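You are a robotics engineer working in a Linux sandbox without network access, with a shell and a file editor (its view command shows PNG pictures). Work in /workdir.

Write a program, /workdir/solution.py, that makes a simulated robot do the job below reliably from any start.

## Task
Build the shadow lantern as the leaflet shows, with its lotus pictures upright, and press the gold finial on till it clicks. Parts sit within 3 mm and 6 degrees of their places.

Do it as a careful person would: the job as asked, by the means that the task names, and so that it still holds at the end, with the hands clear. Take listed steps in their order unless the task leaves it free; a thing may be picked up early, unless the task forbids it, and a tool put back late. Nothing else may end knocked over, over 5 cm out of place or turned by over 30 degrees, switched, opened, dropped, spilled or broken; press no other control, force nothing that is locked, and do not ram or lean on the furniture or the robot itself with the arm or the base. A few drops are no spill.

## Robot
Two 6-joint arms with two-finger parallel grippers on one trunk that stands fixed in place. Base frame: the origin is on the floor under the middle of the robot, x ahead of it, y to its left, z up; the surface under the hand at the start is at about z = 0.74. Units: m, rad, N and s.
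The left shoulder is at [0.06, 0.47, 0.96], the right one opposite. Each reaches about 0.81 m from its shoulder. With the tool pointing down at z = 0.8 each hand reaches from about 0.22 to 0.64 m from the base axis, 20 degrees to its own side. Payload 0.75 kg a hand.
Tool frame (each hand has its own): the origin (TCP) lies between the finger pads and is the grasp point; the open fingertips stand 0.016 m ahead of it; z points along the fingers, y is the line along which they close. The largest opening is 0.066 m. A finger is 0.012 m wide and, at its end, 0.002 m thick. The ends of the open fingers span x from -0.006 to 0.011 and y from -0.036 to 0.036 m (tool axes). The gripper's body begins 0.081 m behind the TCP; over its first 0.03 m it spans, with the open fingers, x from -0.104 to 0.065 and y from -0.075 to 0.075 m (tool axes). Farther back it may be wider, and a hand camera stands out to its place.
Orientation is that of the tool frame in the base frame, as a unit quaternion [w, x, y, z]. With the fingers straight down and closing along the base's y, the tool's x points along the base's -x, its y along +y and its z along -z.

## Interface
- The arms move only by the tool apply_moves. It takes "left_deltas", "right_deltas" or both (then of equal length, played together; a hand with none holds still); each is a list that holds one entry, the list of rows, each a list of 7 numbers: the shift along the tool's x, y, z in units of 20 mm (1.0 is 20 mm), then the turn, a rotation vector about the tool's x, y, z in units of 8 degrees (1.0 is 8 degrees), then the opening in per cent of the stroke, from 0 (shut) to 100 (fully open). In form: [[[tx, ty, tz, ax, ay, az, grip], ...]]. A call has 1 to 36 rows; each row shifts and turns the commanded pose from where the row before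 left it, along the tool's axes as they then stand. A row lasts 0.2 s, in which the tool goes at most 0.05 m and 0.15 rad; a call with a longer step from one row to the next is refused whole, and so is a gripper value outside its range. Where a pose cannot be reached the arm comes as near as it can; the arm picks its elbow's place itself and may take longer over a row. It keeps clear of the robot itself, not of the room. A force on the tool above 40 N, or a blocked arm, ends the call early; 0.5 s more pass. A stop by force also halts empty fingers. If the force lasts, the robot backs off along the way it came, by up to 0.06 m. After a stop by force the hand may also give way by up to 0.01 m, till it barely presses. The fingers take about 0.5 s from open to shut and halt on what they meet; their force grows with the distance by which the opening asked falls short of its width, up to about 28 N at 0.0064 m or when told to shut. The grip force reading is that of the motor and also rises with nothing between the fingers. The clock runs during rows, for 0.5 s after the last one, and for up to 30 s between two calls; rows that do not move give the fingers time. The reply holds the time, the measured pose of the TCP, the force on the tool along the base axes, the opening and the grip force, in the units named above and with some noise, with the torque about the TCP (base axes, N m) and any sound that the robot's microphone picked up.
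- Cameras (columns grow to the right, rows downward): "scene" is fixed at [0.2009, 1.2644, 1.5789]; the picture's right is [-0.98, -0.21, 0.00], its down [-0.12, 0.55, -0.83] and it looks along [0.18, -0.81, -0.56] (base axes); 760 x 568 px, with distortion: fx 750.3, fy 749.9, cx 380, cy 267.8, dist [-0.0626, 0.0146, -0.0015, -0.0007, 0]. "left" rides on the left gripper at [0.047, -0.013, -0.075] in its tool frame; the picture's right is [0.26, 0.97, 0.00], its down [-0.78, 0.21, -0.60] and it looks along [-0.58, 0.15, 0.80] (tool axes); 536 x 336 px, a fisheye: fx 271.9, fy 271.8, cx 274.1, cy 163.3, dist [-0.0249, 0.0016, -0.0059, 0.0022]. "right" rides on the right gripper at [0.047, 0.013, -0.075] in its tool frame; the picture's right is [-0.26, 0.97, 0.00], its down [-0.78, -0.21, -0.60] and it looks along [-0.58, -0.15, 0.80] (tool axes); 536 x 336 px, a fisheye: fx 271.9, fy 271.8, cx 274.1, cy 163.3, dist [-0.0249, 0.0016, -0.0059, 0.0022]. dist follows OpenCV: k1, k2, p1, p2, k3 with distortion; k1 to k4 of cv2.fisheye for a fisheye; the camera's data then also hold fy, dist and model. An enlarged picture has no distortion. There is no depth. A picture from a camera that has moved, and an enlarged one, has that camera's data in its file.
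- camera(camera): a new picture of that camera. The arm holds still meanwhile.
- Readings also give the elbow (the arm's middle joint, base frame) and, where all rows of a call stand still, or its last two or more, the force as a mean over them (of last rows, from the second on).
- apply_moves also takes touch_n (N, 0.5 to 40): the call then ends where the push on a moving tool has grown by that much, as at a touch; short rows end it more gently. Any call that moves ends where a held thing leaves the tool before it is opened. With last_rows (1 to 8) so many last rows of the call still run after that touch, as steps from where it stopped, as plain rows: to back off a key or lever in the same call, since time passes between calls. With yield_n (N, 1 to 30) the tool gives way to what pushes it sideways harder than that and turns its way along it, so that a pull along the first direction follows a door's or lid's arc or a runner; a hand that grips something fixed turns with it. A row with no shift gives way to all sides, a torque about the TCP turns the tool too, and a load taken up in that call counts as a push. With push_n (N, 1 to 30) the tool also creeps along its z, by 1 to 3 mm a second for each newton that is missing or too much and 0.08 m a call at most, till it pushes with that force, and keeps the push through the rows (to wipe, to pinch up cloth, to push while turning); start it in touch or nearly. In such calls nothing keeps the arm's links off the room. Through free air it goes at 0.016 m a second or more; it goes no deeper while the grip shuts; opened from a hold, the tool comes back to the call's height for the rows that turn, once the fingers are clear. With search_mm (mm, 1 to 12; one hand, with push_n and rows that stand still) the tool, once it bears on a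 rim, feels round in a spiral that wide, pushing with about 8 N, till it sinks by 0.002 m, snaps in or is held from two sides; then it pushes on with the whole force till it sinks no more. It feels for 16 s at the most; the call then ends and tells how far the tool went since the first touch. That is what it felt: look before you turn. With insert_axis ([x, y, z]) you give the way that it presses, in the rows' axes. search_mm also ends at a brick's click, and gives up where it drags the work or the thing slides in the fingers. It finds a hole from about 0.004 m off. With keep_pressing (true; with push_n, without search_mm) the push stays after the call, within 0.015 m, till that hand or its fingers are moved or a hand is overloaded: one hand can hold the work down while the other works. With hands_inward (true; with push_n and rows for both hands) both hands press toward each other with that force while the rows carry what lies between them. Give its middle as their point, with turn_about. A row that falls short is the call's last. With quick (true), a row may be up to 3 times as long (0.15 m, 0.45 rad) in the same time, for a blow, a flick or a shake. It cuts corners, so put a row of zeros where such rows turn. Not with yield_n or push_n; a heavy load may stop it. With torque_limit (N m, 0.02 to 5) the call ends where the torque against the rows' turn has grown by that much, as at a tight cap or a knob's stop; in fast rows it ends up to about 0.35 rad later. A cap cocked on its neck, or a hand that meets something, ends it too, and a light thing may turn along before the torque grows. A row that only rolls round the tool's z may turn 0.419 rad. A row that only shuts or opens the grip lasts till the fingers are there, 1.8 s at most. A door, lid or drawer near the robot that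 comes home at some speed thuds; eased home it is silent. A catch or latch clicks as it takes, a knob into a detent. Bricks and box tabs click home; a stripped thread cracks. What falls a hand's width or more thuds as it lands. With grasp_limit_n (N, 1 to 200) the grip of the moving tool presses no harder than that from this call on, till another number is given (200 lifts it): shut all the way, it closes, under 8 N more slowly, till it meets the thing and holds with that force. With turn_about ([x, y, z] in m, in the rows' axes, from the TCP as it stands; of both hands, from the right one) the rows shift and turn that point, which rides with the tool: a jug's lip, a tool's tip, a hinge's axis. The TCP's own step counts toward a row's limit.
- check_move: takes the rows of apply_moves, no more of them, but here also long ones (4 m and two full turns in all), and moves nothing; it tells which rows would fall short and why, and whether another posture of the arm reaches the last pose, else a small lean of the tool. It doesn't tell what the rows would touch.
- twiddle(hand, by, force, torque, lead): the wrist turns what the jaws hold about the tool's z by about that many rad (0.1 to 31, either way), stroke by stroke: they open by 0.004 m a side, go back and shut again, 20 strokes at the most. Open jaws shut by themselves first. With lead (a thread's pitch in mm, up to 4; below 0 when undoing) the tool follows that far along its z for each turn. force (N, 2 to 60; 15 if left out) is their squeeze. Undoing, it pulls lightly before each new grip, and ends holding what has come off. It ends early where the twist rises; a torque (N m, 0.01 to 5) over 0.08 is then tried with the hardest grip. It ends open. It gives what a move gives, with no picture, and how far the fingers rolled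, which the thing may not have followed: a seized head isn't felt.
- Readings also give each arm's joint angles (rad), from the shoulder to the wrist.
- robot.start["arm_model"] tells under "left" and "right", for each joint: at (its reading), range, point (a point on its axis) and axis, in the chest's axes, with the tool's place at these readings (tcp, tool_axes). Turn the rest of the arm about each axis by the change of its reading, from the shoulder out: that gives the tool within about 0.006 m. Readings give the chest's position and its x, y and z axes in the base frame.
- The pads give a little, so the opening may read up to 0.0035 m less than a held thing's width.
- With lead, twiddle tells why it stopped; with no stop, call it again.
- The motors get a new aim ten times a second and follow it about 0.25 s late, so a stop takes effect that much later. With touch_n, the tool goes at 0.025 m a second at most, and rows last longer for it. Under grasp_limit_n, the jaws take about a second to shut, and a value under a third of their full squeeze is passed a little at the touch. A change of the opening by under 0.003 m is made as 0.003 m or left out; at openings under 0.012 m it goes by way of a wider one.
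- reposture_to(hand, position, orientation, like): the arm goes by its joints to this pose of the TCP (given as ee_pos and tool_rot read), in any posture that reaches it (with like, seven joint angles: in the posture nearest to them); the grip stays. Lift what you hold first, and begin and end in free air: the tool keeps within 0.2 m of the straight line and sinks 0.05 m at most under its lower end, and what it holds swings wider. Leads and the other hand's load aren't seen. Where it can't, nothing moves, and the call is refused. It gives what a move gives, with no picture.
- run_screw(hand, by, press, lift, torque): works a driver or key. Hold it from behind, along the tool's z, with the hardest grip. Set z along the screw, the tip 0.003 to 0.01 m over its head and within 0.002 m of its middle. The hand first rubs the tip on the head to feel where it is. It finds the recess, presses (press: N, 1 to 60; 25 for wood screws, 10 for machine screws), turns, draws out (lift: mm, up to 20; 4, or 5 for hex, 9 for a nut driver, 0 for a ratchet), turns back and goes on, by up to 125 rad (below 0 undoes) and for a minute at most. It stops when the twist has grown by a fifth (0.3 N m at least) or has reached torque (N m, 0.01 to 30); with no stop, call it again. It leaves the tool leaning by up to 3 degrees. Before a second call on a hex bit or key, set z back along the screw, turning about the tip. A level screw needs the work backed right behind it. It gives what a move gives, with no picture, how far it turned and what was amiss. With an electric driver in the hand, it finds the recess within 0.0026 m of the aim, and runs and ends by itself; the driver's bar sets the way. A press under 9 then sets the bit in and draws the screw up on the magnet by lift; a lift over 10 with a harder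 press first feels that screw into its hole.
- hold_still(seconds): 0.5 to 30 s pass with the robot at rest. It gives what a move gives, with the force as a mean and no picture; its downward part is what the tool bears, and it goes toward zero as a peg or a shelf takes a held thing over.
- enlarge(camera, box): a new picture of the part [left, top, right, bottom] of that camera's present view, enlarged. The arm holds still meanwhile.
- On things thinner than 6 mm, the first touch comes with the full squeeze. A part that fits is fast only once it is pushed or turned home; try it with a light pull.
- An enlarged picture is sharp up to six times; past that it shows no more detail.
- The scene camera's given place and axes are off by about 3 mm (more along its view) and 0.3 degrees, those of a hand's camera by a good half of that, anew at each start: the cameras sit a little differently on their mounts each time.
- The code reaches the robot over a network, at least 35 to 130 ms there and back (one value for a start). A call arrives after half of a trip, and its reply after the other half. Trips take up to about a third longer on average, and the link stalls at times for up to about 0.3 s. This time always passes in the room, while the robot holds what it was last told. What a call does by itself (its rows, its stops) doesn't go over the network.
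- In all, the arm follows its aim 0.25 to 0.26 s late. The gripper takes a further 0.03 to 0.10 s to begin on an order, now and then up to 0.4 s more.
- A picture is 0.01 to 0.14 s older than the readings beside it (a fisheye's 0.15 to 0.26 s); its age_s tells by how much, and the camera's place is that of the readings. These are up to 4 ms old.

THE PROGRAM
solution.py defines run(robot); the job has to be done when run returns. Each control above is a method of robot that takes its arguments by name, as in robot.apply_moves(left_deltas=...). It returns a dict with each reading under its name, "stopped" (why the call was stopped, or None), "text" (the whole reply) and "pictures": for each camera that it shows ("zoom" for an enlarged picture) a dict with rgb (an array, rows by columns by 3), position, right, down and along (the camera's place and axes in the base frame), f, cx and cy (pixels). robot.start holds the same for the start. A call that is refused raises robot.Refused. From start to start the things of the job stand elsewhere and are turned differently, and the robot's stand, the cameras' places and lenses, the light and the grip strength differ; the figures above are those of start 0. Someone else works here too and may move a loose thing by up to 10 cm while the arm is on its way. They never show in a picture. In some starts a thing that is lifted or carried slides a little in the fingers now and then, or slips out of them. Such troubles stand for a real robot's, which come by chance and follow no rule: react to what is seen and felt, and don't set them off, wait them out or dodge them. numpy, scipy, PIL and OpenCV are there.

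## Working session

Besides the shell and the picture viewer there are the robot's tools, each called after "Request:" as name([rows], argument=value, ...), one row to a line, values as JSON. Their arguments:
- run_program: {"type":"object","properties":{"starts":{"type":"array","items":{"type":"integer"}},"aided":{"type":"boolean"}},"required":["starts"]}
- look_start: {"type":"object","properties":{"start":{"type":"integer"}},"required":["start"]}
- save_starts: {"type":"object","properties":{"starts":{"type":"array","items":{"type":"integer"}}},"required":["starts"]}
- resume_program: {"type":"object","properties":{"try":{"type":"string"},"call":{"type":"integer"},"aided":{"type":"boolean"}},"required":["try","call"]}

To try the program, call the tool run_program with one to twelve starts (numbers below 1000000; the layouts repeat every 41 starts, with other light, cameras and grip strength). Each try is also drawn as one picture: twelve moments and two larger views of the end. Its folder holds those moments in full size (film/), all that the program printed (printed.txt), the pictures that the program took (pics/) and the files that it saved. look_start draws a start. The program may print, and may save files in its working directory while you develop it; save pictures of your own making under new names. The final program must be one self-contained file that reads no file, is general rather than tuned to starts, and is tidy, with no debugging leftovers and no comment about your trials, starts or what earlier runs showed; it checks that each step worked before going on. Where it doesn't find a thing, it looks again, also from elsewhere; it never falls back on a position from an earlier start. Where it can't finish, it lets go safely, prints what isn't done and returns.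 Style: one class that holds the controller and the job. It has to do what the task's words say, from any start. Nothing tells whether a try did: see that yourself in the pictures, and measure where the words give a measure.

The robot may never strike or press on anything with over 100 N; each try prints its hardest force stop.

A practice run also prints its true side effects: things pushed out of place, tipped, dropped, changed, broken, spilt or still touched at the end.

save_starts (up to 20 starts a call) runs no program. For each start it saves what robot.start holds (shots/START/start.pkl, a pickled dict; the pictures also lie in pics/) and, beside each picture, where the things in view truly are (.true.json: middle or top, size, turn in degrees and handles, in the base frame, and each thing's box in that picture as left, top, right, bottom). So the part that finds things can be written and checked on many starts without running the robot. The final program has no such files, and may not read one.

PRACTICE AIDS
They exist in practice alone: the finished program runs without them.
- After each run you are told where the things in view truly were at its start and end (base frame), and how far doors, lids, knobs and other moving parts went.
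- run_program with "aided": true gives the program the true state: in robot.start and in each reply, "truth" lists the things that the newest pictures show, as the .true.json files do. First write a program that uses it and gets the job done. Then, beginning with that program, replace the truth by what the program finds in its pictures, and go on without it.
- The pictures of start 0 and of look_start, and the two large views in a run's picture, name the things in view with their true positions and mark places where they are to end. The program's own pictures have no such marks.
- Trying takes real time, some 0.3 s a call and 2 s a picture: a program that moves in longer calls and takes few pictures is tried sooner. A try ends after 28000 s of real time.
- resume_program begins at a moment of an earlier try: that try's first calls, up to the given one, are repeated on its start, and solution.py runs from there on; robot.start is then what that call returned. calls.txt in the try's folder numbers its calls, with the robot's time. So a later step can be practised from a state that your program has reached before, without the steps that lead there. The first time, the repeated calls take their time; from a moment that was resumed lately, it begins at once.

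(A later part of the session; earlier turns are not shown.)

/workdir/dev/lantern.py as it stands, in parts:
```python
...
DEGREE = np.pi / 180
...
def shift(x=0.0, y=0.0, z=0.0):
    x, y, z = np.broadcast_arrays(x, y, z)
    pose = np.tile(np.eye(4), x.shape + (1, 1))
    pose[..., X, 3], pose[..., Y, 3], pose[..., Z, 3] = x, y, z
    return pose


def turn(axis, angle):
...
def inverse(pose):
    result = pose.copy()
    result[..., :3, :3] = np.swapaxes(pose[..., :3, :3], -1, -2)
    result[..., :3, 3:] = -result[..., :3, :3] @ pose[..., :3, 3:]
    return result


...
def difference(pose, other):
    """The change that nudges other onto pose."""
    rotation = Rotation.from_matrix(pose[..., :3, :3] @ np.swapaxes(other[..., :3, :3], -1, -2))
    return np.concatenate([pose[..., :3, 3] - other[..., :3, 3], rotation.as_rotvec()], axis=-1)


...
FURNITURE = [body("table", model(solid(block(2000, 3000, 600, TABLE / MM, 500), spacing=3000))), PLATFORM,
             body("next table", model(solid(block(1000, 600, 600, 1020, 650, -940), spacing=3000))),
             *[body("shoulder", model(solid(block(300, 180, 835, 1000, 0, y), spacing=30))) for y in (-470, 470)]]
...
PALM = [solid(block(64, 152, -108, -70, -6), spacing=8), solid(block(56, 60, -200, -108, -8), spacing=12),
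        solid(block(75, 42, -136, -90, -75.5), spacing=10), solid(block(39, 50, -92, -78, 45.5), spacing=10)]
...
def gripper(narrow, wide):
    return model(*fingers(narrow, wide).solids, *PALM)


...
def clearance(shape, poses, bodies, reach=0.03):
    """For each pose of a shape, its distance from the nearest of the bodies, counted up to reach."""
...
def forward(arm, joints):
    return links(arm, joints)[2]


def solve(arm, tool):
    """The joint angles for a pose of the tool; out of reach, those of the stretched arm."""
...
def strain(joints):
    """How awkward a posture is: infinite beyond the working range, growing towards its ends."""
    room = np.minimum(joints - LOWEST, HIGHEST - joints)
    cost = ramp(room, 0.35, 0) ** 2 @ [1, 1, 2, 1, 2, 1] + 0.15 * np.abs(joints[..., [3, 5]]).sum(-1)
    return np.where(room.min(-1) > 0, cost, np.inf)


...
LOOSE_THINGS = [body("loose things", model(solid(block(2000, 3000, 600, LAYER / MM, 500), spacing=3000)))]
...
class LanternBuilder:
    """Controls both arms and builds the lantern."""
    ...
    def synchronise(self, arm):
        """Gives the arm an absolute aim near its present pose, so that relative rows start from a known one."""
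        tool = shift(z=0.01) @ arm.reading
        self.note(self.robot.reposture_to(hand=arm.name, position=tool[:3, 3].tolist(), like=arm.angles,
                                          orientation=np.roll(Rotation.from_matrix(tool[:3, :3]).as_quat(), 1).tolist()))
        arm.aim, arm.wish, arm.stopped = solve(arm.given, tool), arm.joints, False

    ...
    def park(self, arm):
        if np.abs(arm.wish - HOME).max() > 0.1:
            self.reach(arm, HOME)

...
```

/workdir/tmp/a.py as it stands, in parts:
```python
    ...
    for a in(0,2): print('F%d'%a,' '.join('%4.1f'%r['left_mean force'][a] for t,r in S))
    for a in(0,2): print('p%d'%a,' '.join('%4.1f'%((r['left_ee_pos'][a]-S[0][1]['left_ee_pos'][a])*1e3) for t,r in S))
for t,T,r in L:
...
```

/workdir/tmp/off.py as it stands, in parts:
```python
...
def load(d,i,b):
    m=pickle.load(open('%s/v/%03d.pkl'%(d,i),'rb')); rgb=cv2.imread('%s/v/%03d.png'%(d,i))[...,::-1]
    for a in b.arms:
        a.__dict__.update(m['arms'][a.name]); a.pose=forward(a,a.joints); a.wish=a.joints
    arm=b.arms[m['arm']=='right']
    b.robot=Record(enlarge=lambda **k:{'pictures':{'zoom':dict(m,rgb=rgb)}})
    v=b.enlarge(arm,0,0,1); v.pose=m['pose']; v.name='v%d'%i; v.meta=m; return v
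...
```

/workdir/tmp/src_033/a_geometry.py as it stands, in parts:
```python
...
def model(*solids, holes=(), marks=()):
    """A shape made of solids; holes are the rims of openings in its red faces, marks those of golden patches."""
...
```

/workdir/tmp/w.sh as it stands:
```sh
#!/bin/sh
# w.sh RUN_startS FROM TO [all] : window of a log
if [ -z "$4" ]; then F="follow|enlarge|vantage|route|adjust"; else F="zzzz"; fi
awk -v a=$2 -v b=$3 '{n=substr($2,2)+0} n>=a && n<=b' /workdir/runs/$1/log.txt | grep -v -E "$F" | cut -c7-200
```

```bash
cd /workdir; grep -E "hemmed|pick_options" runs/033_start14/log.txt | cut -c7-150 | head -8; tmp/w.sh 033_start14 690 782 all | grep -v -E "enlarge|locate|route" | cut -c1-175
```

```text
#217  pick_options finial 1 [] -> rec 160 holds [inf 3.3] cpu 0.6
#217  pick_options finial 1 [lantern] -> rec 160 holds [inf 3.3] cpu 0.7
#217 will_be_hemmed_in finial 1 -> False  cpu 1.2
#258  pick_options finial 1 [] -> rec 160 holds [inf 3.3] cpu 0.5
#258  pick_options finial 1 [lantern] -> rec 160 holds [inf 3.3] cpu 0.6
#258 will_be_hemmed_in finial 1 -> False  cpu 1.1
#298  pick_options finial 1 [] -> rec 160 holds [inf 3.3] cpu 0.6
#298  pick_options finial 1 [lantern] -> rec 160 holds [inf 3.3] cpu 0.7
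#690  check_seat roof 1 roof -> True TRUEREL[  0.   1. 174.] mine-true [-2.8 -0.3  0.6] tilt 0 
#690 CHECKPOINT 
#690 install -> None  cpu 8.1
#690 > install finial
#691   follow left a(16, 6) -> None dq [-12.2  -2.5  -3.5   5.   -1.4 -15.6] e [ 1.  -1.7  0.7] w 38.9 F [ 2.9 -1.1  1.9] +-++++ 
#692    follow right a(19, 6) -> None dq [  0.9  -7.2 -10.4  -3.2  12.7  -2. ] e [ 1.1 -0.2 -0.2] w 65.7 F [ 1.   4.7 -2.1] --++++ 
#692   vantage right a(8, 3) -> True  
#694    follow right a(26, 6) -> None dq [ -2.6  -5.9 -10.6  -6.9  -3.9  12.8] e [0.6 2.7 0.6] w 65.7 F [ 1.1  3.4 -0.6] --++-+ 
#694   vantage right a(8, 3) -> True  
#695  examine finial 1 list5 -> True [207.3 -69.5 748.7] ax[-28.8  49.5] mine-true [-3.2  0.2 -2.2] tilt 90 cpu 1.1
#695  > pick finial 1 finial
#695   pick_options finial 1 -> rec 160 holds [inf inf] cpu 0.7
#695   ! plan RuntimeError there is no way to bring the finial 1 to its place
#695  ! pick RuntimeError there is no way to bring the finial 1 to its place
#695  PRINT Trying again, since there is no way to bring the finial 1 to its place.
#695  > recover
#696   follow left [] -> None dq [ -8.8  -2.4   1.3   4.1  -0.2 -12.3] e [ 0.3 -1.1 -1. ] w 38.9 F [ 0.6 -0.3  0.8] +-++++ 
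#697   follow left [[-0.0, -0.6, 1.85, 0.0, 1.6, -0.0]] -> None dq [ -8.1  -2.4   1.3   4.   -0.2 -11.7] e [ 0.3 -1.  -1. ] w 38.9 F [ 0.3 -0.8  1.1] +-++++ 
#698   follow right [] -> None dq [-1.9 -4.7 -9.4 -6.4 -3.9 11.7] e [0.7 2.3 0.7] w 65.7 F [ 1.4  3.3 -0.9] --++-+ 
#699   follow right [[1.23, 0.12, 2.13, 0.05, 0.56, 0.49]] -> None dq [-1.8 -4.5 -9.1 -6.3 -3.8 11.6] e [0.7 2.2 0.7] w 65.7 F [ 1.1  3.1 -0.5] --++-+ 
#700    follow right a(16, 6) -> None dq [-38.8   4.8   0.1  15.6   4.4 -33. ] e [-1.8  5.4  0.9] w 65.7 F [ 0.4  0.4 -1.5] ----+- 
#701     follow left [] -> None dq [ -9.9  -1.    2.5   8.4  -0.  -12.7] e [-0.  -0.5 -1.1] w 65.9 F [ 2.1 -0.6  2. ] +-++++ 
#702     follow left a(11, 6) -> None dq [ 5.1 12.7 13.8 -3.8 -6.4 10.8] e [ 0.8 -2.9 -0.9] w 65.9 F [-3.   3.5 -2.4] -+---- 
#702    vantage left a(5, 3) -> True  
#704     follow left a(15, 6) -> None dq [-2.4 -2.3  1.7  0.2 -0.9 -9.1] e [-0.2 -1.2  1.6] w 65.9 F [-7.5  1.1 -1.9] ++--++ 
#704    vantage left a(5, 3) -> True  
#706   follow left a(20, 6) -> None dq [-2.1  0.9 -0.8  5.7  2.8  3.3] e [0.5 0.7 0.6] w 65.9 F [2.8 0.  3.3] +-++-- 
#707    follow right a(17, 6) -> None dq [-0.2  1.3 12.1  2.2 -4.7  1.8] e [0.9 2.7 2.5] w 65.7 F [-2.6 -5.3 -0.6] ++-+-+ 
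#707   vantage right a(8, 3) -> True  
#709    follow right a(30, 6) -> None dq [-3.8 -0.7 -4.5  1.1 -0.6 -9. ] e [-0.5  2.   0.9] w 65.7 F [ 2.9  4.1 -2.7] --++-- 
#709   vantage right a(8, 3) -> True  
#710  examine finial 1 list5 -> True [208.  -69.5 750.2] ax[-29.1  49.4] mine-true [-2.6  0.2 -0.9] tilt 90 cpu 1.3
#710  > pick finial 1 finial
#710   pick_options finial 1 -> rec 160 holds [4.6 3.1] cpu 0.7
#710   plan finial 1 finial -> rec cost 5.7 right finial tool z [-0.03, 0.99, 0.13] cpu 9.9
#711   follow right a(35, 6) -> None dq [ -1.9   2.1 -10.3   3.1  -3.9   1.9] e [-0.3  2.7  1.7] w 65.7 F [-0.1  1.1  2.8] -+++-- 
#712   follow right [] -> None dq [ -2.    4.6 -11.4   3.2  -6.    0.1] e [-0.5  2.4  1. ] w 27.7 F [0.  1.2 1.7] -+++-- 
#713   follow right a(5, 6) -> None dq [ -4.    2.8  16.1  -2.6 -11.3  -3.2] e [-0.1  3.1  2.5] w 27.7 F [-2.2 -4.1  2. ] -+-+-- 
#714   still_there right finial 1 -> True  
#715    follow right a(6, 6) -> None dq [  2.3   5.6 -19.1  -2.2 -13.5  -3.6] e [0.6 3.1 1.9] w 27.7 F [ 0.6 -0.3  1.8] ++++-- 
#716    follow right a(6, 6) -> None dq [ 0.3  1.1  4.5  1.2  9.4 -3.5] e [-0.2  0.  -1.9] w 27.7 F [0.8 1.6 0.5] ++++-- 
#716   settle right T[209.4 -49.9 777.9] -> None miss [-0.2  0.  -1.9] 
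#717   follow right a(2, 6) -> None dq [ 0.1 -2.4  1.1  1.1 -4.3  0.1] e [-0.6 -0.5  1.2] w 27.7 F [-1.4 -1.2  1.9] ++++-- 
#718    follow right a(6, 6) -> None dq [ -2.9 -12.2 -19.8  -6.3 -37.9  -9.7] e [ 2.5  1.4 11. ] w 27.7 F [-0.9 -2.2  1.7] ++++-- 
#719    follow right a(6, 6) -> None dq [ -5.9 -11.7 -13.6  -4.1 -27.1   1.1] e [3.5 0.8 9. ] w 27.7 F [0.7 0.7 1.1] ++++-- 
#720    follow right a(6, 6) -> None dq [ -2.4 -11.5 -40.9  -4.5 -53.8 -11.5] e [ 3.8  5.8 15.7] w 27.7 F [-0.7  0.3  1.5] ++++-- 
#721    follow right a(6, 6) -> None dq [ -3.9 -14.  -29.6  -5.8 -53.  -14.8] e [ 3.1  2.4 14.5] w 27.7 F [1.2 0.6 1.1] ++++-- 
#722    follow right a(6, 6) -> None dq [ -5.4  -7.7 -29.9  -0.5 -51.   -2.2] e [ 2.7  2.1 12. ] w 27.7 F [1.  1.5 0.5] ++++-- 
#723    follow right a(6, 6) -> None dq [ -4.8 -17.  -28.4  -3.3 -56.5  -4.3] e [ 2.8  2.1 16. ] w 27.7 F [1.7 0.3 2.1] ++++-- 
#723   settle right T[203.8 -53.2 761.6] -> None miss [ 2.8  2.1 16. ] 
#724    follow right [] -> None dq [ -4.6 -15.8 -26.7  -3.2 -51.9  -0.6] e [ 2.8  2.1 14.8] w 0.0 F [1.7 1.4 3.5] ++++-- 
#725    follow right [] -> None dq [ -4.6 -15.6 -26.7  -3.1 -51.7  -0.6] e [ 2.8  2.1 14.7] w 0.0 F [2.4 1.5 5. ] ++++-- 
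#726    follow right [] -> None dq [ -5.1 -14.3 -25.1  -1.3 -57.2  -0.4] e [ 1.8  0.6 14.3] w 38.0 F [-0.9 -1.9  0.7] ++++-- 
#726   ! grip RuntimeError the right hand missed the finial 1
#726  ! pick RuntimeError the right hand missed the finial 1
#726  PRINT Trying again, since the right hand missed the finial 1.
#726  > recover
#727   follow left [] -> None dq [ 4.6 10.7 11.6  2.9  7.7  5.2] e [-1.6  1.6 -1.2] w 65.9 F [0.5 0.4 0.5] +-++-- 
#728   follow left [[-0.0, -0.6, 1.85, 0.0, 1.6, -0.0]] -> None dq [ 4.6 10.7 11.6  2.9  7.7  5.2] e [-1.6  1.6 -1.2] w 65.9 F [0.1 0.6 0.7] +-++-- 
#729   follow right [] -> None dq [ -4.5 -14.  -24.8  -1.  -56.6  -0.7] e [ 1.5  0.7 14.1] w 38.0 F [-1.2 -2.3  1.7] ++++-- 
#730    TEXT apply_moves stopped in row 1 (right hand): the arm was blocked (arm near the robot's body); the commanded pose is now the measured one stopped in row 1 (right han
#730   ! follow RuntimeError the right arm was stopped: stopped in row 1 (right hand): the arm was blocked (arm near the robot's body); the commanded pose is now the measured 
#730  ! recover RuntimeError the right arm was stopped: stopped in row 1 (right hand): the arm was blocked (arm near the robot's body); the commanded pose is now the measured 
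#730  PRINT Trying again, since the right arm was stopped: stopped in row 1 (right hand): the arm was blocked (arm near the robot's body); the commanded pose is now the measur
#730  > recover
#731   follow left [] -> None dq [ 4.6 10.7 11.6  2.9  7.7  5.2] e [-1.6  1.6 -1.2] w 65.9 F [1.  0.3 0.4] +-++-- 
#732   follow left [[-0.0, -0.6, 1.85, 0.0, 1.6, -0.0]] -> None dq [ 4.6 10.7 11.6  2.9  7.7  5.2] e [-1.6  1.6 -1.2] w 65.9 F [0.7 0.8 0.6] +-++-- 
#733   follow right [] -> None dq [ 0.9  0.3 -0.6  1.8 -0.7  1.7] e [-0.1 -0.1 -0.1] w 38.0 F [ 0.8  1.1 -0.1] +---++ 
#734   follow right a(10, 6) -> None dq [ 9.  17.1  8.2 -0.4  6.   1.9] e [-2.5  3.9  9.8] w 38.0 F [-0.2 -0.9 -3.1] +---++ 
#735   synchronise right -> None aim-read [  1.3 -13.1 -11.9  -0.8   3.9   4.8] 
#736    follow right a(16, 6) -> None dq [-3.6  1.3  5.5  4.9 -1.5 -1.7] e [-0.5 -0.2 -1.5] w 38.0 F [2.3 1.4 2.6] --+-+- 
#737     follow left a(11, 6) -> None dq [ 6.2  7.3  5.9 -1.3 10.7  0.7] e [-0.8 -1.6 -4.4] w 65.9 F [1.4 0.3 2. ] -++--- 
#737    vantage left a(5, 3) -> True  
#739     follow left a(24, 6) -> None dq [-2.7  2.2  5.2 -0.9  1.6 -3.7] e [-0.1 -1.4  0.3] w 65.9 F [-8.5  1.  -1. ] ++--+- 
#739    vantage left a(5, 3) -> True  
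#741   follow left a(22, 6) -> None dq [ 2.1  4.4  3.6  2.5 -1.7  0.3] e [-0.8  1.  -0.2] w 65.9 F [ 2.1 -1.   2.9] +-++++ 
#742    follow right [] -> None dq [ 3.2  4.  11.   1.1 -2.2  2.5] e [-1.4 -0.9 -2.8] w 66.1 F [2.2 1.8 1.1] --+-+- 
#743    follow right a(16, 6) -> None dq [-0.5  1.3 -2.5  4.3  5.7 -3.3] e [ 0.   0.3 -1. ] w 66.1 F [-2.1 -4.7  0.3] ++-+-+ 
#743   vantage right a(8, 3) -> True  
#745    follow right a(16, 6) -> None dq [-1.2 -0.7  6.9  2.3  4.3 -4.4] e [1.3 0.6 2.2] w 66.1 F [-2.2 -8.1 -0.1] ++--++ 
#745   vantage right a(8, 3) -> True  
#746  examine finial 1 list5 -> True [207.8 -69.7 748.9] ax[-28.8  49.5] mine-true [-2.7 -0.  -2.2] tilt 90 cpu 1.3
#746  > pick finial 1 finial
#746   pick_options finial 1 -> rec 160 holds [inf 3.6] cpu 0.7
#746   plan finial 1 finial -> rec cost 7.9 right stand tool z [0.09, -0.39, -0.92] cpu 5.1
#747   follow right a(9, 6) -> None dq [-2.1 -6.8 -7.2 -6.  -1.8  0. ] e [ 0.4  0.9 -1.5] w 66.1 F [ 2.5  4.9 -0.8] --++-- 
#748   follow right [] -> None dq [-0.5 -5.7 -5.3 -3.  -0.5  3.9] e [ 0.7  0.7 -1.3] w 28.1 F [ 2.6  5.  -1.6] --++-- 
#749   follow right a(5, 6) -> None dq [-4.6 -1.   2.9 -1.5  2.7  0.1] e [-0.7  2.   0.9] w 28.1 F [-2.9 -2.8  2.3] -+-+-- 
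#750   still_there right finial 1 -> True  
#751    follow right a(6, 6) -> None dq [ 1.5 -0.6  3.2  3.9  3.6  8.5] e [ 0.3 -0.3 -0.3] w 28.1 F [-0.2  0.5  2.6] -+++-- 
#751   settle right T[206.9 -55.1 776.2] -> None miss [ 0.3 -0.3 -0.3] 
#752   follow right a(2, 6) -> None dq [-2.6 -7.   3.8  4.5 -0.9  0.3] e [ 0.5 -0.1  2.5] w 28.1 F [0.2 0.7 1.7] ++++-- 
#753    follow right a(6, 6) -> None dq [ -5.4 -15.   -4.6  -7.  -15.   -9.2] e [2.9 0.7 7.5] w 28.1 F [ 0.4 -0.1  1.5] ++++-- 
#754    follow right a(6, 6) -> None dq [ -4.5 -29.   -4.2 -19.8 -25.8 -26.3] e [ 3.1  0.2 13.1] w 28.1 F [0.4 0.  1.6] ++++-- 
#755    follow right a(6, 6) -> None dq [ -2.2 -10.4 -11.1 -13.3 -15.2 -19.2] e [2.9 1.9 6.5] w 28.1 F [1.3 1.  1.4] ++++-- 
#756    follow right a(6, 6) -> None dq [ -3.3 -18.5  -6.8  -7.4 -15.5 -12.9] e [2.8 2.3 9.5] w 28.1 F [0.5 1.1 1.9] ++++-- 
#757    follow right a(6, 6) -> None dq [ -2.2 -22.4 -14.2 -17.9 -27.7 -23.8] e [ 3.1  2.8 12.5] w 28.1 F [0.5 1.1 1.1] ++++-- 
#758    follow right a(6, 6) -> None dq [ -6.7 -23.8 -12.2 -11.1 -32.1 -11.5] e [ 3.6  2.  13.3] w 28.1 F [0.6 0.8 1.5] ++++-- 
#758   settle right T[203.4 -57.2 759.9] -> None miss [ 3.6  2.  13.3] 
#759    follow right [] -> None dq [ -7.3 -30.6  -9.4  -4.9 -21.7 -12.5] e [ 5.1  4.  15.6] w 0.0 F [1.1 0.3 4.3] ++++-- 
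#760    follow right [] -> None dq [ -7.3 -30.7  -8.7  -4.6 -21.2 -12.1] e [ 5.   3.9 15.5] w 0.0 F [1.8 1.  5.5] ++++-- 
#761    follow right [] -> None dq [ -7.3 -30.1  -9.6  -4.1 -14.9 -12.2] e [ 6.1  4.9 15.3] w 38.0 F [0.6 1.2 0.2] ++++-- 
#761   ! grip RuntimeError the right hand missed the finial 1
#761  ! pick RuntimeError the right hand missed the finial 1
#761  PRINT Trying again, since the right hand missed the finial 1.
#761  > recover
#762   follow left [] -> None dq [ 4.4  7.7  9.7  6.5 -0.6 -0.7] e [-2.2  2.3 -1.6] w 65.9 F [ 0.1 -0.2  0.1] +-++++ 
#763   follow left [[-0.0, -0.6, 1.85, 0.0, 1.6, -0.0]] -> None dq [ 4.4  7.7  9.7  6.5 -0.6 -0.7] e [-2.2  2.3 -1.6] w 65.9 F [ 0.  -1.3  0.4] +-++++ 
#764   follow right [] -> None dq [ -6.5 -30.8  -8.5  -6.1 -13.5 -14.2] e [ 6.   4.7 15.2] w 38.0 F [-0.2  1.   0.2] ++++-- 
#765   follow right a(12, 6) -> None dq [ -10.2 -207.6  -23.3  -85.8 -183.8 -165.9] e [  3.4   1.5 -95. ] w 38.0 F [-2.8 -3.8  1.9] +---++ 
#766    follow right a(16, 6) -> None dq [ -47.7    8.8  330.2   41.8 -304.2  -53.9] e [  8.8   3.5 -96.7] w 38.0 F [1.4 0.  1.4] --+-+- 
#767     follow left a(11, 6) -> None dq [6.3 1.8 7.7 2.6 7.3 3. ] e [-2.  -1.8 -2.9] w 65.9 F [ 1.3 -0.1  2.6] -++--+ 
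#767    vantage left a(5, 3) -> True  
#769     follow left a(12, 6) -> None dq [  4.9 -11.3 -23.8   5.  -15.2   4.9] e [-1.6  0.7 -0.8] w 65.9 F [-1.5  8.8 -3.6] -+-++- 
#769    vantage left a(5, 3) -> True  
#771   follow left a(17, 6) -> None dq [-11.3   2.2  -4.6  -7.5  -2.   -6.1] e [-0.3 -1.   1.9] w 65.9 F [ 2.8 -1.6  4.1] +-+--+ 
#772    follow right [] -> None dq [ -46.7   10.3  334.5   45.6 -304.8  -53.6] e [  8.    2.5 -97.8] w 66.1 F [2.1 0.5 2.7] --+-+- 
#773    follow right a(16, 6) -> None dq [ -50.9  204.1   11.6   54.   149.1 -128.5] e [ 22.1  -4.1 -88.5] w 66.1 F [ -0.6 -12.3  26.1] ++-+-+ 
#773   vantage right a(8, 3) -> True  
#775     MOVED lantern panel board [-6.  7.  0.] -1.0
#775    follow right a(18, 6) -> None dq [ -271.6    88.   -187.7  -495.8  -359.7 -1106.3] e [ 32.8 -13.1 -94.1] w 66.1 F [-1.6 -4.6  0.9] ++--++ 
#775   vantage right a(8, 3) -> True  
#776  examine finial 1 list5 -> False [207.7 -69.8 749. ] ax[-28.9  49.5] mine-true [19.1 12.9 -2. ] tilt 90 cpu 1.2
#776  > search finial 1
#777    follow right a(6, 6) -> None dq [-426.5 -152.5 -272.9 -527.8 -451.3 1016.4] e [  95.3  -24.6 -148.3] w 66.1 F [ 1.1  5.7 -2.2] +---+- 
#777   vantage right a(5, 3) -> True  
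#779     MOVED lantern base [39. 22.  0.] 8.0
#779     TEXT apply_moves stopped in row 9 (right hand): the force on the tool passed its limit at 48 N (the readings are from after the stop); the commanded pose is now the m
#779    ! follow RuntimeError the right arm was stopped: stopped in row 9 (right hand): the force on the tool passed its limit at 48 N (the readings are from after the stop); 
#779   ! vantage RuntimeError the right arm was stopped: stopped in row 9 (right hand): the force on the tool passed its limit at 48 N (the readings are from after the stop); 
#779  ! search RuntimeError the right arm was stopped: stopped in row 9 (right hand): the force on the tool passed its limit at 48 N (the readings are from after the stop); th
#779  PRINT Trying again, since the right arm was stopped: stopped in row 9 (right hand): the force on the tool passed its limit at 48 N (the readings are from after the stop)
#779  > recover
#780   follow left [] -> None dq [-6.9  2.8  0.2 -4.6 -0.1 -4.3] e [-0.5 -0.6  0.5] w 65.9 F [ 0.3 -0.4  1.3] +-+--+ 
#781   follow left [[-0.0, -0.6, 1.85, 0.0, 1.6, -0.0]] -> None dq [-6.9  2.8  0.2 -4.6 -0.1 -4.3] e [-0.5 -0.6  0.5] w 65.9 F [ 0.7 -0.1  0.9] +-+--+ 
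#782   follow right [] -> None dq [-0.9  4.8  8.  -1.4  9.2 -2. ] e [-0.1  0.  -0.1] w 65.7 F [2.6 4.3 2.9] --++-- 
```

```bash
cd /workdir; sed -n '718,719p;730p;764,767p' runs/033_start14/calls.txt | cut -c1-500; ls runs/033_start14; cat dev/h.py | head -30; grep -h "TEXT" runs/03[1-3]*/log.txt | sed 's/.*TEXT//' | cut -c1-110 | sort | uniq -c | sort -rn | head -20
```

```text
718 1543.7 s apply_moves
719 1545.5 s apply_moves
730 1561.7 s apply_moves
764 1637.3 s apply_moves
765 1638.2 s apply_moves
766 1642.0 s apply_moves
767 1645.3 s apply_moves
calls.txt
ck
film
film.png
log.txt
moves.pkl
o
pics
printed.txt
sight.pkl
solution.py
v
from vis import *
import pickle, time
from scipy.optimize import least_squares
np.set_printoptions(precision=2,suppress=True,linewidth=200)
LOG=open('log.txt','a',buffering=1)
def log(*a): print(*a,file=LOG)
def base_shape():
    s=Shape().solid(box(.156,.156,0,.007),DARK).solid(box(.148,.148,.007,.027),RED)
    for a in(-1,1):
        s.rim(ring(.01575,.027,32,a*.027,0),[0,0,1],RED)
        for b in(-1,1): s.rim(ring(.0084*2**.5,.027,4,a*.055,b*.055,np.pi/4),[0,0,1],RED)
    return s
tw=lambda d: pose(rexp(d[3:]),d[:3])
err=lambda A,B: np.r_[A[:3,3]-B[:3,3],rlog(A[:3,:3]@B[:3,:3].T)]
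def at(R,*p): return pose(R,p[0] if len(p)==1 else p)
def up(T,dz): return pose(T[:3,:3],T[:3,3]+[0,0,dz])
def back(T,d): return T@pose(p=[0,0,-d])
class H:
    def __init__(s,robot,state=None):
        s.robot=robot; s.pics=[]
        if state:
            s.__dict__.update(pickle.load(open(state,'rb'))); return
        st=s.st=robot.start; s.sides=('left','right'); s.r=st; s.truth=st.get('truth')
        s.K={a:Kin(st,a) for a in s.sides}; s.cmd={a:reading(st,a) for a in s.sides}; s.g={a:100 for a in s.sides}
        s.m0={a:inv(s.cmd[a])@campose(st['pictures'][a]) for a in s.sides}
        for a,sg in zip(s.sides,(-1,1)):
            s.m0[a][:3,3]=[.047,sg*.013,-.075]
        s.mount=dict(s.m0); s.off={a:np.zeros(6) for a in s.sides}; s.scene=campose(st['pictures']['scene'])
        b=s.thing('lantern base'); s.base=Node(pose(Rz(np.radians(b['yaw'])),np.r_[b['centre'][:2],.74]),None,base_shape())
    def save(s,name='state.pkl'): pickle.dump({k:v for k,v in s.__dict__.items() if k not in('robot','pics')},open(name,'wb'))
     64  apply_moves None stops so far: 1, the hardest at 40 N
     14  apply_moves None heard: snap
      1  reposture_to None stops so far: 1, the hardest at 40 N
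      1  apply_moves stopped in row 9 (right hand): the force on the tool passed its limit at 48 N (the readings are f
      1  apply_moves stopped in row 3 (left hand): the force on the tool passed its limit at 40 N (the readings are fr
      1  apply_moves stopped in row 1 (right hand): the arm was blocked (arm near the robot's body); the commanded pos
      1  apply_moves None heard: pop | stops so far: 1, the hardest at 40 N
```

```bash
cd /workdir; cat > dev/probe.py <<'E'
import pickle, time
import numpy as np
from lantern import *
def rows(arm,path):
    tools=forward(arm,np.array(path)); s=difference(inverse(tools[:-1])@tools[1:],np.eye(4))
    return np.column_stack([s[:,:3]/.02,s[:,3:]/(8*DEGREE),np.full(len(s),50)]).tolist()
def run(robot):
    b=LanternBuilder(robot); out=[]; rnd=np.random.default_rng(int(robot.start['left_ee_pos'][0]*1e4)); f=open('log.txt','w',buffering=1)
    for a in b.arms: b.synchronise(a)
    b.keep_out=LOOSE_THINGS
    for a in b.arms: b.park(a)
    t0=time.time()
    while time.time()-t0<420:
        a=b.arms[rnd.integers(2)]; side=np.sign(a.shoulder[1])
        T=shift(rnd.uniform(.17,.3),side*rnd.uniform(-.1,.56),rnd.uniform(.755,.85))@turn(Z,rnd.uniform(-3.14,3.14))@turn(Y,np.pi-rnd.uniform(0,1.1))@turn(Z,rnd.uniform(-3.14,3.14))
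        Q=solve(a,shift(z=np.array([.16,.1,.05,0]))@T)
        if not np.isfinite(strain(Q)).all() or np.ptp(Q[:,3])>1: continue
        g=clearance(gripper(28,28),T[None],FURNITURE[1:],.08)[0]
        if not -.008<g<.06 or clearance(gripper(28,28),T[None],FURNITURE[:1])[0]<0: continue
        path=np.vstack([np.linspace(a.aim,Q[0],6),Q[1:]])
        try: r=robot.check_move(**{a.name+'_deltas':[rows(a,path)]}); t=r['text']
        except robot.Refused as e: t='REFUSED '+str(e)
        out.append((a.name,T,Q[-1],g,t)); print(a.name,(T[:3,3]*1e3).round(),'%.0f'%(g*1e3),repr(t[:400]),file=f)
    pickle.dump(out,open('probe.pkl','wb'))
E
cp solution.py tmp/solution_hooks.py; cat > solution.py <<'E'
import sys; sys.path.insert(0,'/workdir/dev')
import probe
def run(robot): probe.run(robot)
E
```

```text
(no output)
```

Request:
run_program(starts=[14,1], aided=true)

```text
start 14: the program ran to its end; ended at 321 s after 2838 calls; force stops 0; side effects: none; picture: runs/034_start14/film.png
truly, at the start (base frame, m): lantern base middle [0.408, 0.057, 0.799], turned -88.0 degrees; lantern post middle [0.444, 0.391, 0.827], turned -93.0 degrees; lantern post middle [0.441, 0.331, 0.827], turned -93.0 degrees; lantern post middle [0.438, 0.271, 0.827], turned -93.0 degrees; lantern post middle [0.436, 0.211, 0.827], turned -93.0 degrees; lantern roof middle [0.294, 0.446, 0.776], turned -41.0 degrees; lotus panel middle [0.394, -0.173, 0.809], turned -96.0 degrees; lotus panel middle [0.379, -0.304, 0.809], turned -96.0 degrees; lotus panel middle [0.464, -0.18, 0.809], turned -96.0 degrees; lotus panel middle [0.449, -0.312, 0.809], turned -96.0 degrees; battery tea light middle [0.221, 0.026, 0.764], turned -30.0 degrees; battery tea light middle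 [0.223, -0.37, 0.764], turned -20.0 degrees; shadow drum middle [0.22, -0.141, 0.778], turned -25.0 degrees; lantern finial middle [0.202, -0.055, 0.751], turned -149.0 degrees; lantern post board middle [0.335, 0.306, 0.753], turned -93.0 degrees; lantern panel board middle [0.344, -0.233, 0.753], turned -96.0 degrees
truly, at the end (base frame, m): lantern base middle [0.408, 0.057, 0.799], turned -88.0 degrees; lantern post middle [0.444, 0.391, 0.827], turned -93.0 degrees; lantern post middle [0.441, 0.331, 0.827], turned -93.0 degrees; lantern post middle [0.438, 0.271, 0.827], turned -93.0 degrees; lantern post middle [0.436, 0.211, 0.827], turned -93.0 degrees; lantern roof middle [0.294, 0.446, 0.776], turned -41.0 degrees; lotus panel middle [0.394, -0.173, 0.809], turned -96.0 degrees; lotus panel middle [0.379, -0.304, 0.809], turned -96.0 degrees; lotus panel middle [0.464, -0.18, 0.809], turned -96.0 degrees; lotus panel middle [0.449, -0.312, 0.809], turned -96.0 degrees; battery tea light middle [0.221, 0.026, 0.764], turned -30.0 degrees; battery tea light middle [0.223, -0.37, 0.764], turned -20.0 degrees; shadow drum middle [0.22, -0.141, 0.778], turned -25.0 degrees; lantern finial middle [0.202, -0.055, 0.751], turned -149.0 degrees; lantern post board middle [0.335, 0.306, 0.753], turned -93.0 degrees

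start 1: the program ran to its end; ended at 240 s after 3460 calls; force stops 0; side effects: none; picture: runs/034_start1/film.png
truly, at the start (base frame, m): lantern base middle [0.388, -0.009, 0.799], turned -95.0 degrees; lantern post middle [0.452, 0.328, 0.827], turned -93.0 degrees; lantern post middle [0.448, 0.268, 0.827], turned -93.0 degrees; lantern post middle [0.445, 0.208, 0.827], turned -93.0 degrees; lantern post middle [0.441, 0.149, 0.827], turned -93.0 degrees; lantern roof middle [0.276, 0.365, 0.776], turned 30.0 degrees; lotus panel middle [0.371, -0.235, 0.809], turned -91.0 degrees; lotus panel middle [0.369, -0.367, 0.809], turned -91.0 degrees; lotus panel middle [0.441, -0.236, 0.809], turned -91.0 degrees; lotus panel middle [0.439, -0.368, 0.809], turned -91.0 degrees; battery tea light middle [0.559, -0.34, 0.764], turned 67.0 degrees; battery tea light middle [0.335, -0.172, 0.773], turned 40.0 degrees; shadow drum middle [0.217, -0.223, 0.778], turned 167.0 degrees; lantern finial middle [0.222, -0.003, 0.751], turned -122.0 degrees; lantern panel board middle [0.327, -0.3, 0.753], turned -91.0 degrees; lantern post board middle [0.342, 0.244, 0.753], turned -93.0 degrees
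truly, at the end (base frame, m): lantern base middle [0.388, -0.009, 0.799], turned -95.0 degrees; lantern post middle [0.452, 0.328, 0.827], turned -93.0 degrees; lantern post middle [0.448, 0.268, 0.827], turned -93.0 degrees; lantern post middle [0.445, 0.208, 0.827], turned -93.0 degrees; lantern post middle [0.441, 0.149, 0.827], turned -93.0 degrees; lantern roof middle [0.276, 0.365, 0.776], turned 30.0 degrees; lotus panel middle [0.371, -0.235, 0.809], turned -91.0 degrees; lotus panel middle [0.369, -0.367, 0.809], turned -91.0 degrees; lotus panel middle [0.441, -0.236, 0.809], turned -91.0 degrees; lotus panel middle [0.439, -0.368, 0.809], turned -91.0 degrees; battery tea light middle [0.559, -0.34, 0.764], turned 67.0 degrees; battery tea light middle [0.335, -0.172, 0.773], turned 40.0 degrees; shadow drum middle [0.217, -0.223, 0.778], turned 167.0 degrees; lantern finial middle [0.222, -0.003, 0.751], turned -122.0 degrees; lantern panel board middle [0.327, -0.3, 0.753], turned -91.0 degrees
```

```bash
cd /workdir; cp tmp/solution_hooks.py solution.py; head -5 runs/034_start14/log.txt | cut -c1-420; cat runs/034_start*/log.txt | sed -E "s/^[a-z]+ \[[^]]*\] -?[0-9]+ //; s/-?[0-9]+(\.[0-9]+)?/N/g" | cut -c1-260 | sort | uniq -c | sort -rn | head -12
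```

```text
left [231. 229. 842.] 28 'every row is in reach'
right [ 194. -188.  830.] -0 "right hand would fall short: row 8 (row 8: the arm would meet the robot's body; short by 0.012 m and 0.0 rad; no clear posture reaches the last pose from here; it does with the tool turned by [-0.209, 0.471, 0.035] rad about the base axes)"
left [235. -11. 803.] 40 'every row is in reach'
left [255. -41. 782.] 1 'every row is in reach'
left [228. 180. 824.] -2 'every row is in reach'
   4447 'every row is in reach'
    360 "left hand would fall short: row N (row N: the arm would meet the robot's body; short by N m and N rad; no clear posture reaches the last pose from here; it does with the tool turned by [N, N, N] rad about the base axes)"
    352 "right hand would fall short: row N (row N: the arm would meet the robot's body; short by N m and N rad; no clear posture reaches the last pose from here; it does with the tool turned by [N, N, N] rad about the base axes)"
    307 "left hand would fall short: row N (row N: the arm would meet the robot's body; short by N m and N rad; no clear posture reaches the last pose from here)"
    285 "right hand would fall short: row N (row N: the arm would meet the robot's body; short by N m and N rad; no clear posture reaches the last pose from here)"
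    214 "right hand would fall short: row N, N (row N: the arm would meet the robot's body; short by N m and N rad; no clear posture reaches the last pose from here)"
    195 "left hand would fall short: row N, N (row N: the arm would meet the robot's body; short by N m and N rad; no clear posture reaches the last pose from here)"
     44 "right hand would fall short: row N, N (row N: the arm would meet the robot's body; short by N m and N rad; no clear posture reaches the last pose from here; it does with the tool turned by [N, N, N] rad about the base axes)"
     44 "left hand would fall short: row N, N (row N: the arm would meet the robot's body; short by N m and N rad; no clear posture reaches the last pose from here; it does with the tool turned by [N, N, N] rad about the base axes)"
     14 "left hand would fall short: row N, N, N (row N: the arm would meet the robot's body; short by N m and N rad; no clear posture reaches the last pose from here)"
      8 "right hand would fall short: row N, N, N (row N: the arm would meet the robot's body; short by N m and N rad; no clear posture reaches the last pose from here)"
      8 "left hand would fall short: row N (row N: the arm would meet the robot's body; short by N m and N rad; another posture of the arm reaches the last pose)"
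```

```bash
cd /workdir/tmp; cat > p1.py <<'E'
from off import *
D=[x for s in(14,1) for x in pickle.load(open('/workdir/runs/034_start%d/probe.pkl'%s,'rb'))]
T=np.array([x[1] for x in D]); g=np.array([x[3] for x in D])*1e3; bad=np.array(['short' in x[4] for x in D]); st=np.arange(len(D))<2836
for lo in range(-8,60,4):
    m=(g>=lo)&(g<lo+4); print(lo,m.sum(),'%.2f %.2f'%(bad[m&st].mean(),bad[m&~st].mean()),end=' | ')
print()
m=bad&(g>8); print(m.sum(),np.histogram(np.abs(T[m,1,3]),np.arange(0,.6,.04))[0]); print(np.histogram(np.abs(T[~bad&(g<2),1,3]),np.arange(0,.6,.04))[0])
# which solid of my model is nearest
G=gripper(28,28)
for name,sol in [('fingers',G.solids[:6]),('rail',PALM[:1]),('motor',PALM[1:2]),('d405',PALM[2:3]),('bracket',PALM[3:])]:
    gs=clearance(model(*sol),T,FURNITURE[1:],.08)*1e3; m=np.abs(gs-g)<.3
    print(name,m.sum(),[(lo,int((m&(g>=lo)&(g<lo+6)).sum()),round(float(bad[m&(g>=lo)&(g<lo+6)].mean()),2)) for lo in range(-8,40,6) if (m&(g>=lo)&(g<lo+6)).any()])
E
python3 p1.py 2>&1 | grep -v -i warn
```

```text
-8 601 0.90 0.92 | -4 751 0.90 0.86 | 0 417 0.54 0.62 | 4 393 0.41 0.48 | 8 393 0.29 0.32 | 12 345 0.18 0.17 | 16 365 0.10 0.08 | 20 366 0.02 0.01 | 24 337 0.00 0.00 | 28 340 0.00 0.00 | 32 347 0.00 0.00 | 36 332 0.00 0.00 | 40 296 0.00 0.00 | 44 304 0.00 0.00 | 48 255 0.00 0.00 | 52 240 0.00 0.00 | 56 208 0.00 0.00 | 
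219 [25 25 17 16 13 18 16 17 10 18 10 13 11 10]
[24 30 20 25 21 20  8  8 17 12  5  8 15 26]
fingers 3207 [(-8, 720, 0.97), (-2, 579, 0.89), (4, 322, 0.6), (10, 286, 0.36), (16, 230, 0.14), (22, 252, 0.0), (28, 194, 0.0), (34, 174, 0.0)]
rail 1869 [(-8, 149, 0.78), (-2, 154, 0.49), (4, 138, 0.24), (10, 169, 0.14), (16, 181, 0.03), (22, 160, 0.0), (28, 206, 0.0), (34, 201, 0.0)]
motor 34 [(-8, 11, 0.36), (-2, 7, 0.29), (4, 2, 0.0), (10, 1, 0.0), (22, 1, 0.0), (28, 2, 0.0), (34, 2, 0.0)]
d405 651 [(-8, 49, 0.39), (-2, 64, 0.14), (4, 73, 0.07), (10, 75, 0.03), (16, 67, 0.0), (22, 60, 0.0), (28, 64, 0.0), (34, 71, 0.0)]
bracket 593 [(-8, 25, 0.72), (-2, 35, 0.34), (4, 39, 0.1), (10, 32, 0.0), (16, 54, 0.0), (22, 73, 0.0), (28, 57, 0.0), (34, 65, 0.0)]
```

```bash
cd /workdir/tmp; cat > p2.py <<'E'
from off import *
from scipy.optimize import minimize
D=[x for s in(14,1) for x in pickle.load(open('/workdir/runs/034_start%d/probe.pkl'%s,'rb'))]
T=np.array([x[1] for x in D]); g=np.array([x[3] for x in D])*1e3; bad=np.array(['short' in x[4] for x in D])
m=g<35; T=T[m]; bad=bad[m]
def sd(P,x0,z0):
    a,b=P[...,0]-x0,P[...,2]-z0
    return np.hypot(np.maximum(a,0),np.maximum(b,0))+np.minimum(np.maximum(a,b),0)
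def boxpts(c,h,n=7):
    u=np.linspace(-1,1,n); E=[]
    for ax in range(3):
        for s1 in(-1,1):
            for s2 in(-1,1):
                p=np.zeros((n,3)); p[:,ax]=u; p[:,(ax+1)%3]=s1; p[:,(ax+2)%3]=s2; E.append(p)
    return c+np.vstack(E)*h
R,t=T[:,:3,:3],T[:,:3,3]*1e3
def sdf(P,x0,z0): return sd(np.einsum('nij,kj->nki',R[:,[0,0,2]],P)+t[:,None,[0,0,2]],x0,z0).min(1)
def report(name,d):
    th=np.sort(d); err=[(((d<x)!=bad).mean(),x) for x in th[::40]]; print(name,'err %.3f at %.1f'%min(err),'max bad %.1f min good %.1f'%(np.percentile(d[bad],99.5),np.percentile(d[~bad],.5)))
for w in 0,28,40,66:
    P=np.vstack([s.points for s in gripper(w,w).solids])*1e3
    for x0,z0 in (170,835),(175,835),(170,845),(180,835),(165,845),(180,825): report((w,x0,z0),sdf(P,x0,z0))
E
python3 p2.py 2>&1 | grep -v -i warn
```

```text
(0, 170, 835) err 0.193 at 11.2 max bad 31.8 min good -6.5
(0, 175, 835) err 0.187 at 6.6 max bad 27.0 min good -8.6
(0, 170, 845) err 0.202 at 6.7 max bad 29.6 min good -12.8
(0, 180, 835) err 0.178 at 2.8 max bad 22.4 min good -11.8
(0, 165, 845) err 0.207 at 10.9 max bad 33.9 min good -11.4
(0, 180, 825) err 0.171 at 8.3 max bad 24.5 min good -8.9
(28, 170, 835) err 0.143 at 6.2 max bad 19.9 min good -6.3
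(28, 175, 835) err 0.134 at 1.7 max bad 15.3 min good -8.0
(28, 170, 845) err 0.160 at 2.3 max bad 18.8 min good -13.3
(28, 180, 835) err 0.125 at -0.5 max bad 10.6 min good -11.2
(28, 165, 845) err 0.167 at 5.9 max bad 23.8 min good -11.7
(28, 180, 825) err 0.114 at 5.3 max bad 13.4 min good -8.9
(40, 170, 835) err 0.120 at 4.8 max bad 15.2 min good -6.5
(40, 175, 835) err 0.107 at -0.0 max bad 10.7 min good -8.0
(40, 170, 845) err 0.141 at 1.1 max bad 14.5 min good -13.8
(40, 180, 835) err 0.095 at -1.7 max bad 5.9 min good -11.0
(40, 165, 845) err 0.151 at 3.9 max bad 19.4 min good -11.9
(40, 180, 825) err 0.094 at 3.0 max bad 10.2 min good -8.9
(66, 170, 835) err 0.076 at 0.5 max bad 9.8 min good -6.3
(66, 175, 835) err 0.059 at -2.0 max bad 8.0 min good -7.9
(66, 170, 845) err 0.105 at -2.6 max bad 7.7 min good -12.8
(66, 180, 835) err 0.058 at -5.7 max bad 6.8 min good -11.2
(66, 165, 845) err 0.120 at 0.4 max bad 12.2 min good -11.8
(66, 180, 825) err 0.073 at -2.9 max bad 11.3 min good -8.9
```

```bash
cd /workdir; ls; wc -l src/*.py; cat mk.sh; cat solution.py; ls runs | tail -30
```

```text
dev
mk.sh
pics
runs
shots
solution.py
src
start0
tmp
  347 src/a_geometry.py
  193 src/b_vision.py
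  193 src/c_kinds.py
  320 src/d_motion.py
  190 src/e_survey.py
  149 src/f_plan.py
  336 src/g_job.py
 1728 total
#!/bin/sh
cd /workdir; cat src/*.py > dev/lantern.py; python3 -c "import sys,time; sys.path.insert(0,'dev'); t=time.time(); import lantern; print('ok',round(time.time()-t,2),len(open('dev/lantern.py').readlines()))"
import sys; sys.path.insert(0,'/workdir/dev')
import hooks
def run(robot): hooks.run(robot)
026_start0
027_start0
028_start0
029_start0
030_start0
031_start0
031_start2
031_start3
031_start4
031_start5
031_start6
032_start11
032_start2
032_start3
032_start4
032_start5
032_start6
032_start9
033_start1
033_start12
033_start13
033_start14
033_start15
033_start18
033_start19
033_start3
033_start6
033_start7
034_start1
034_start14
```

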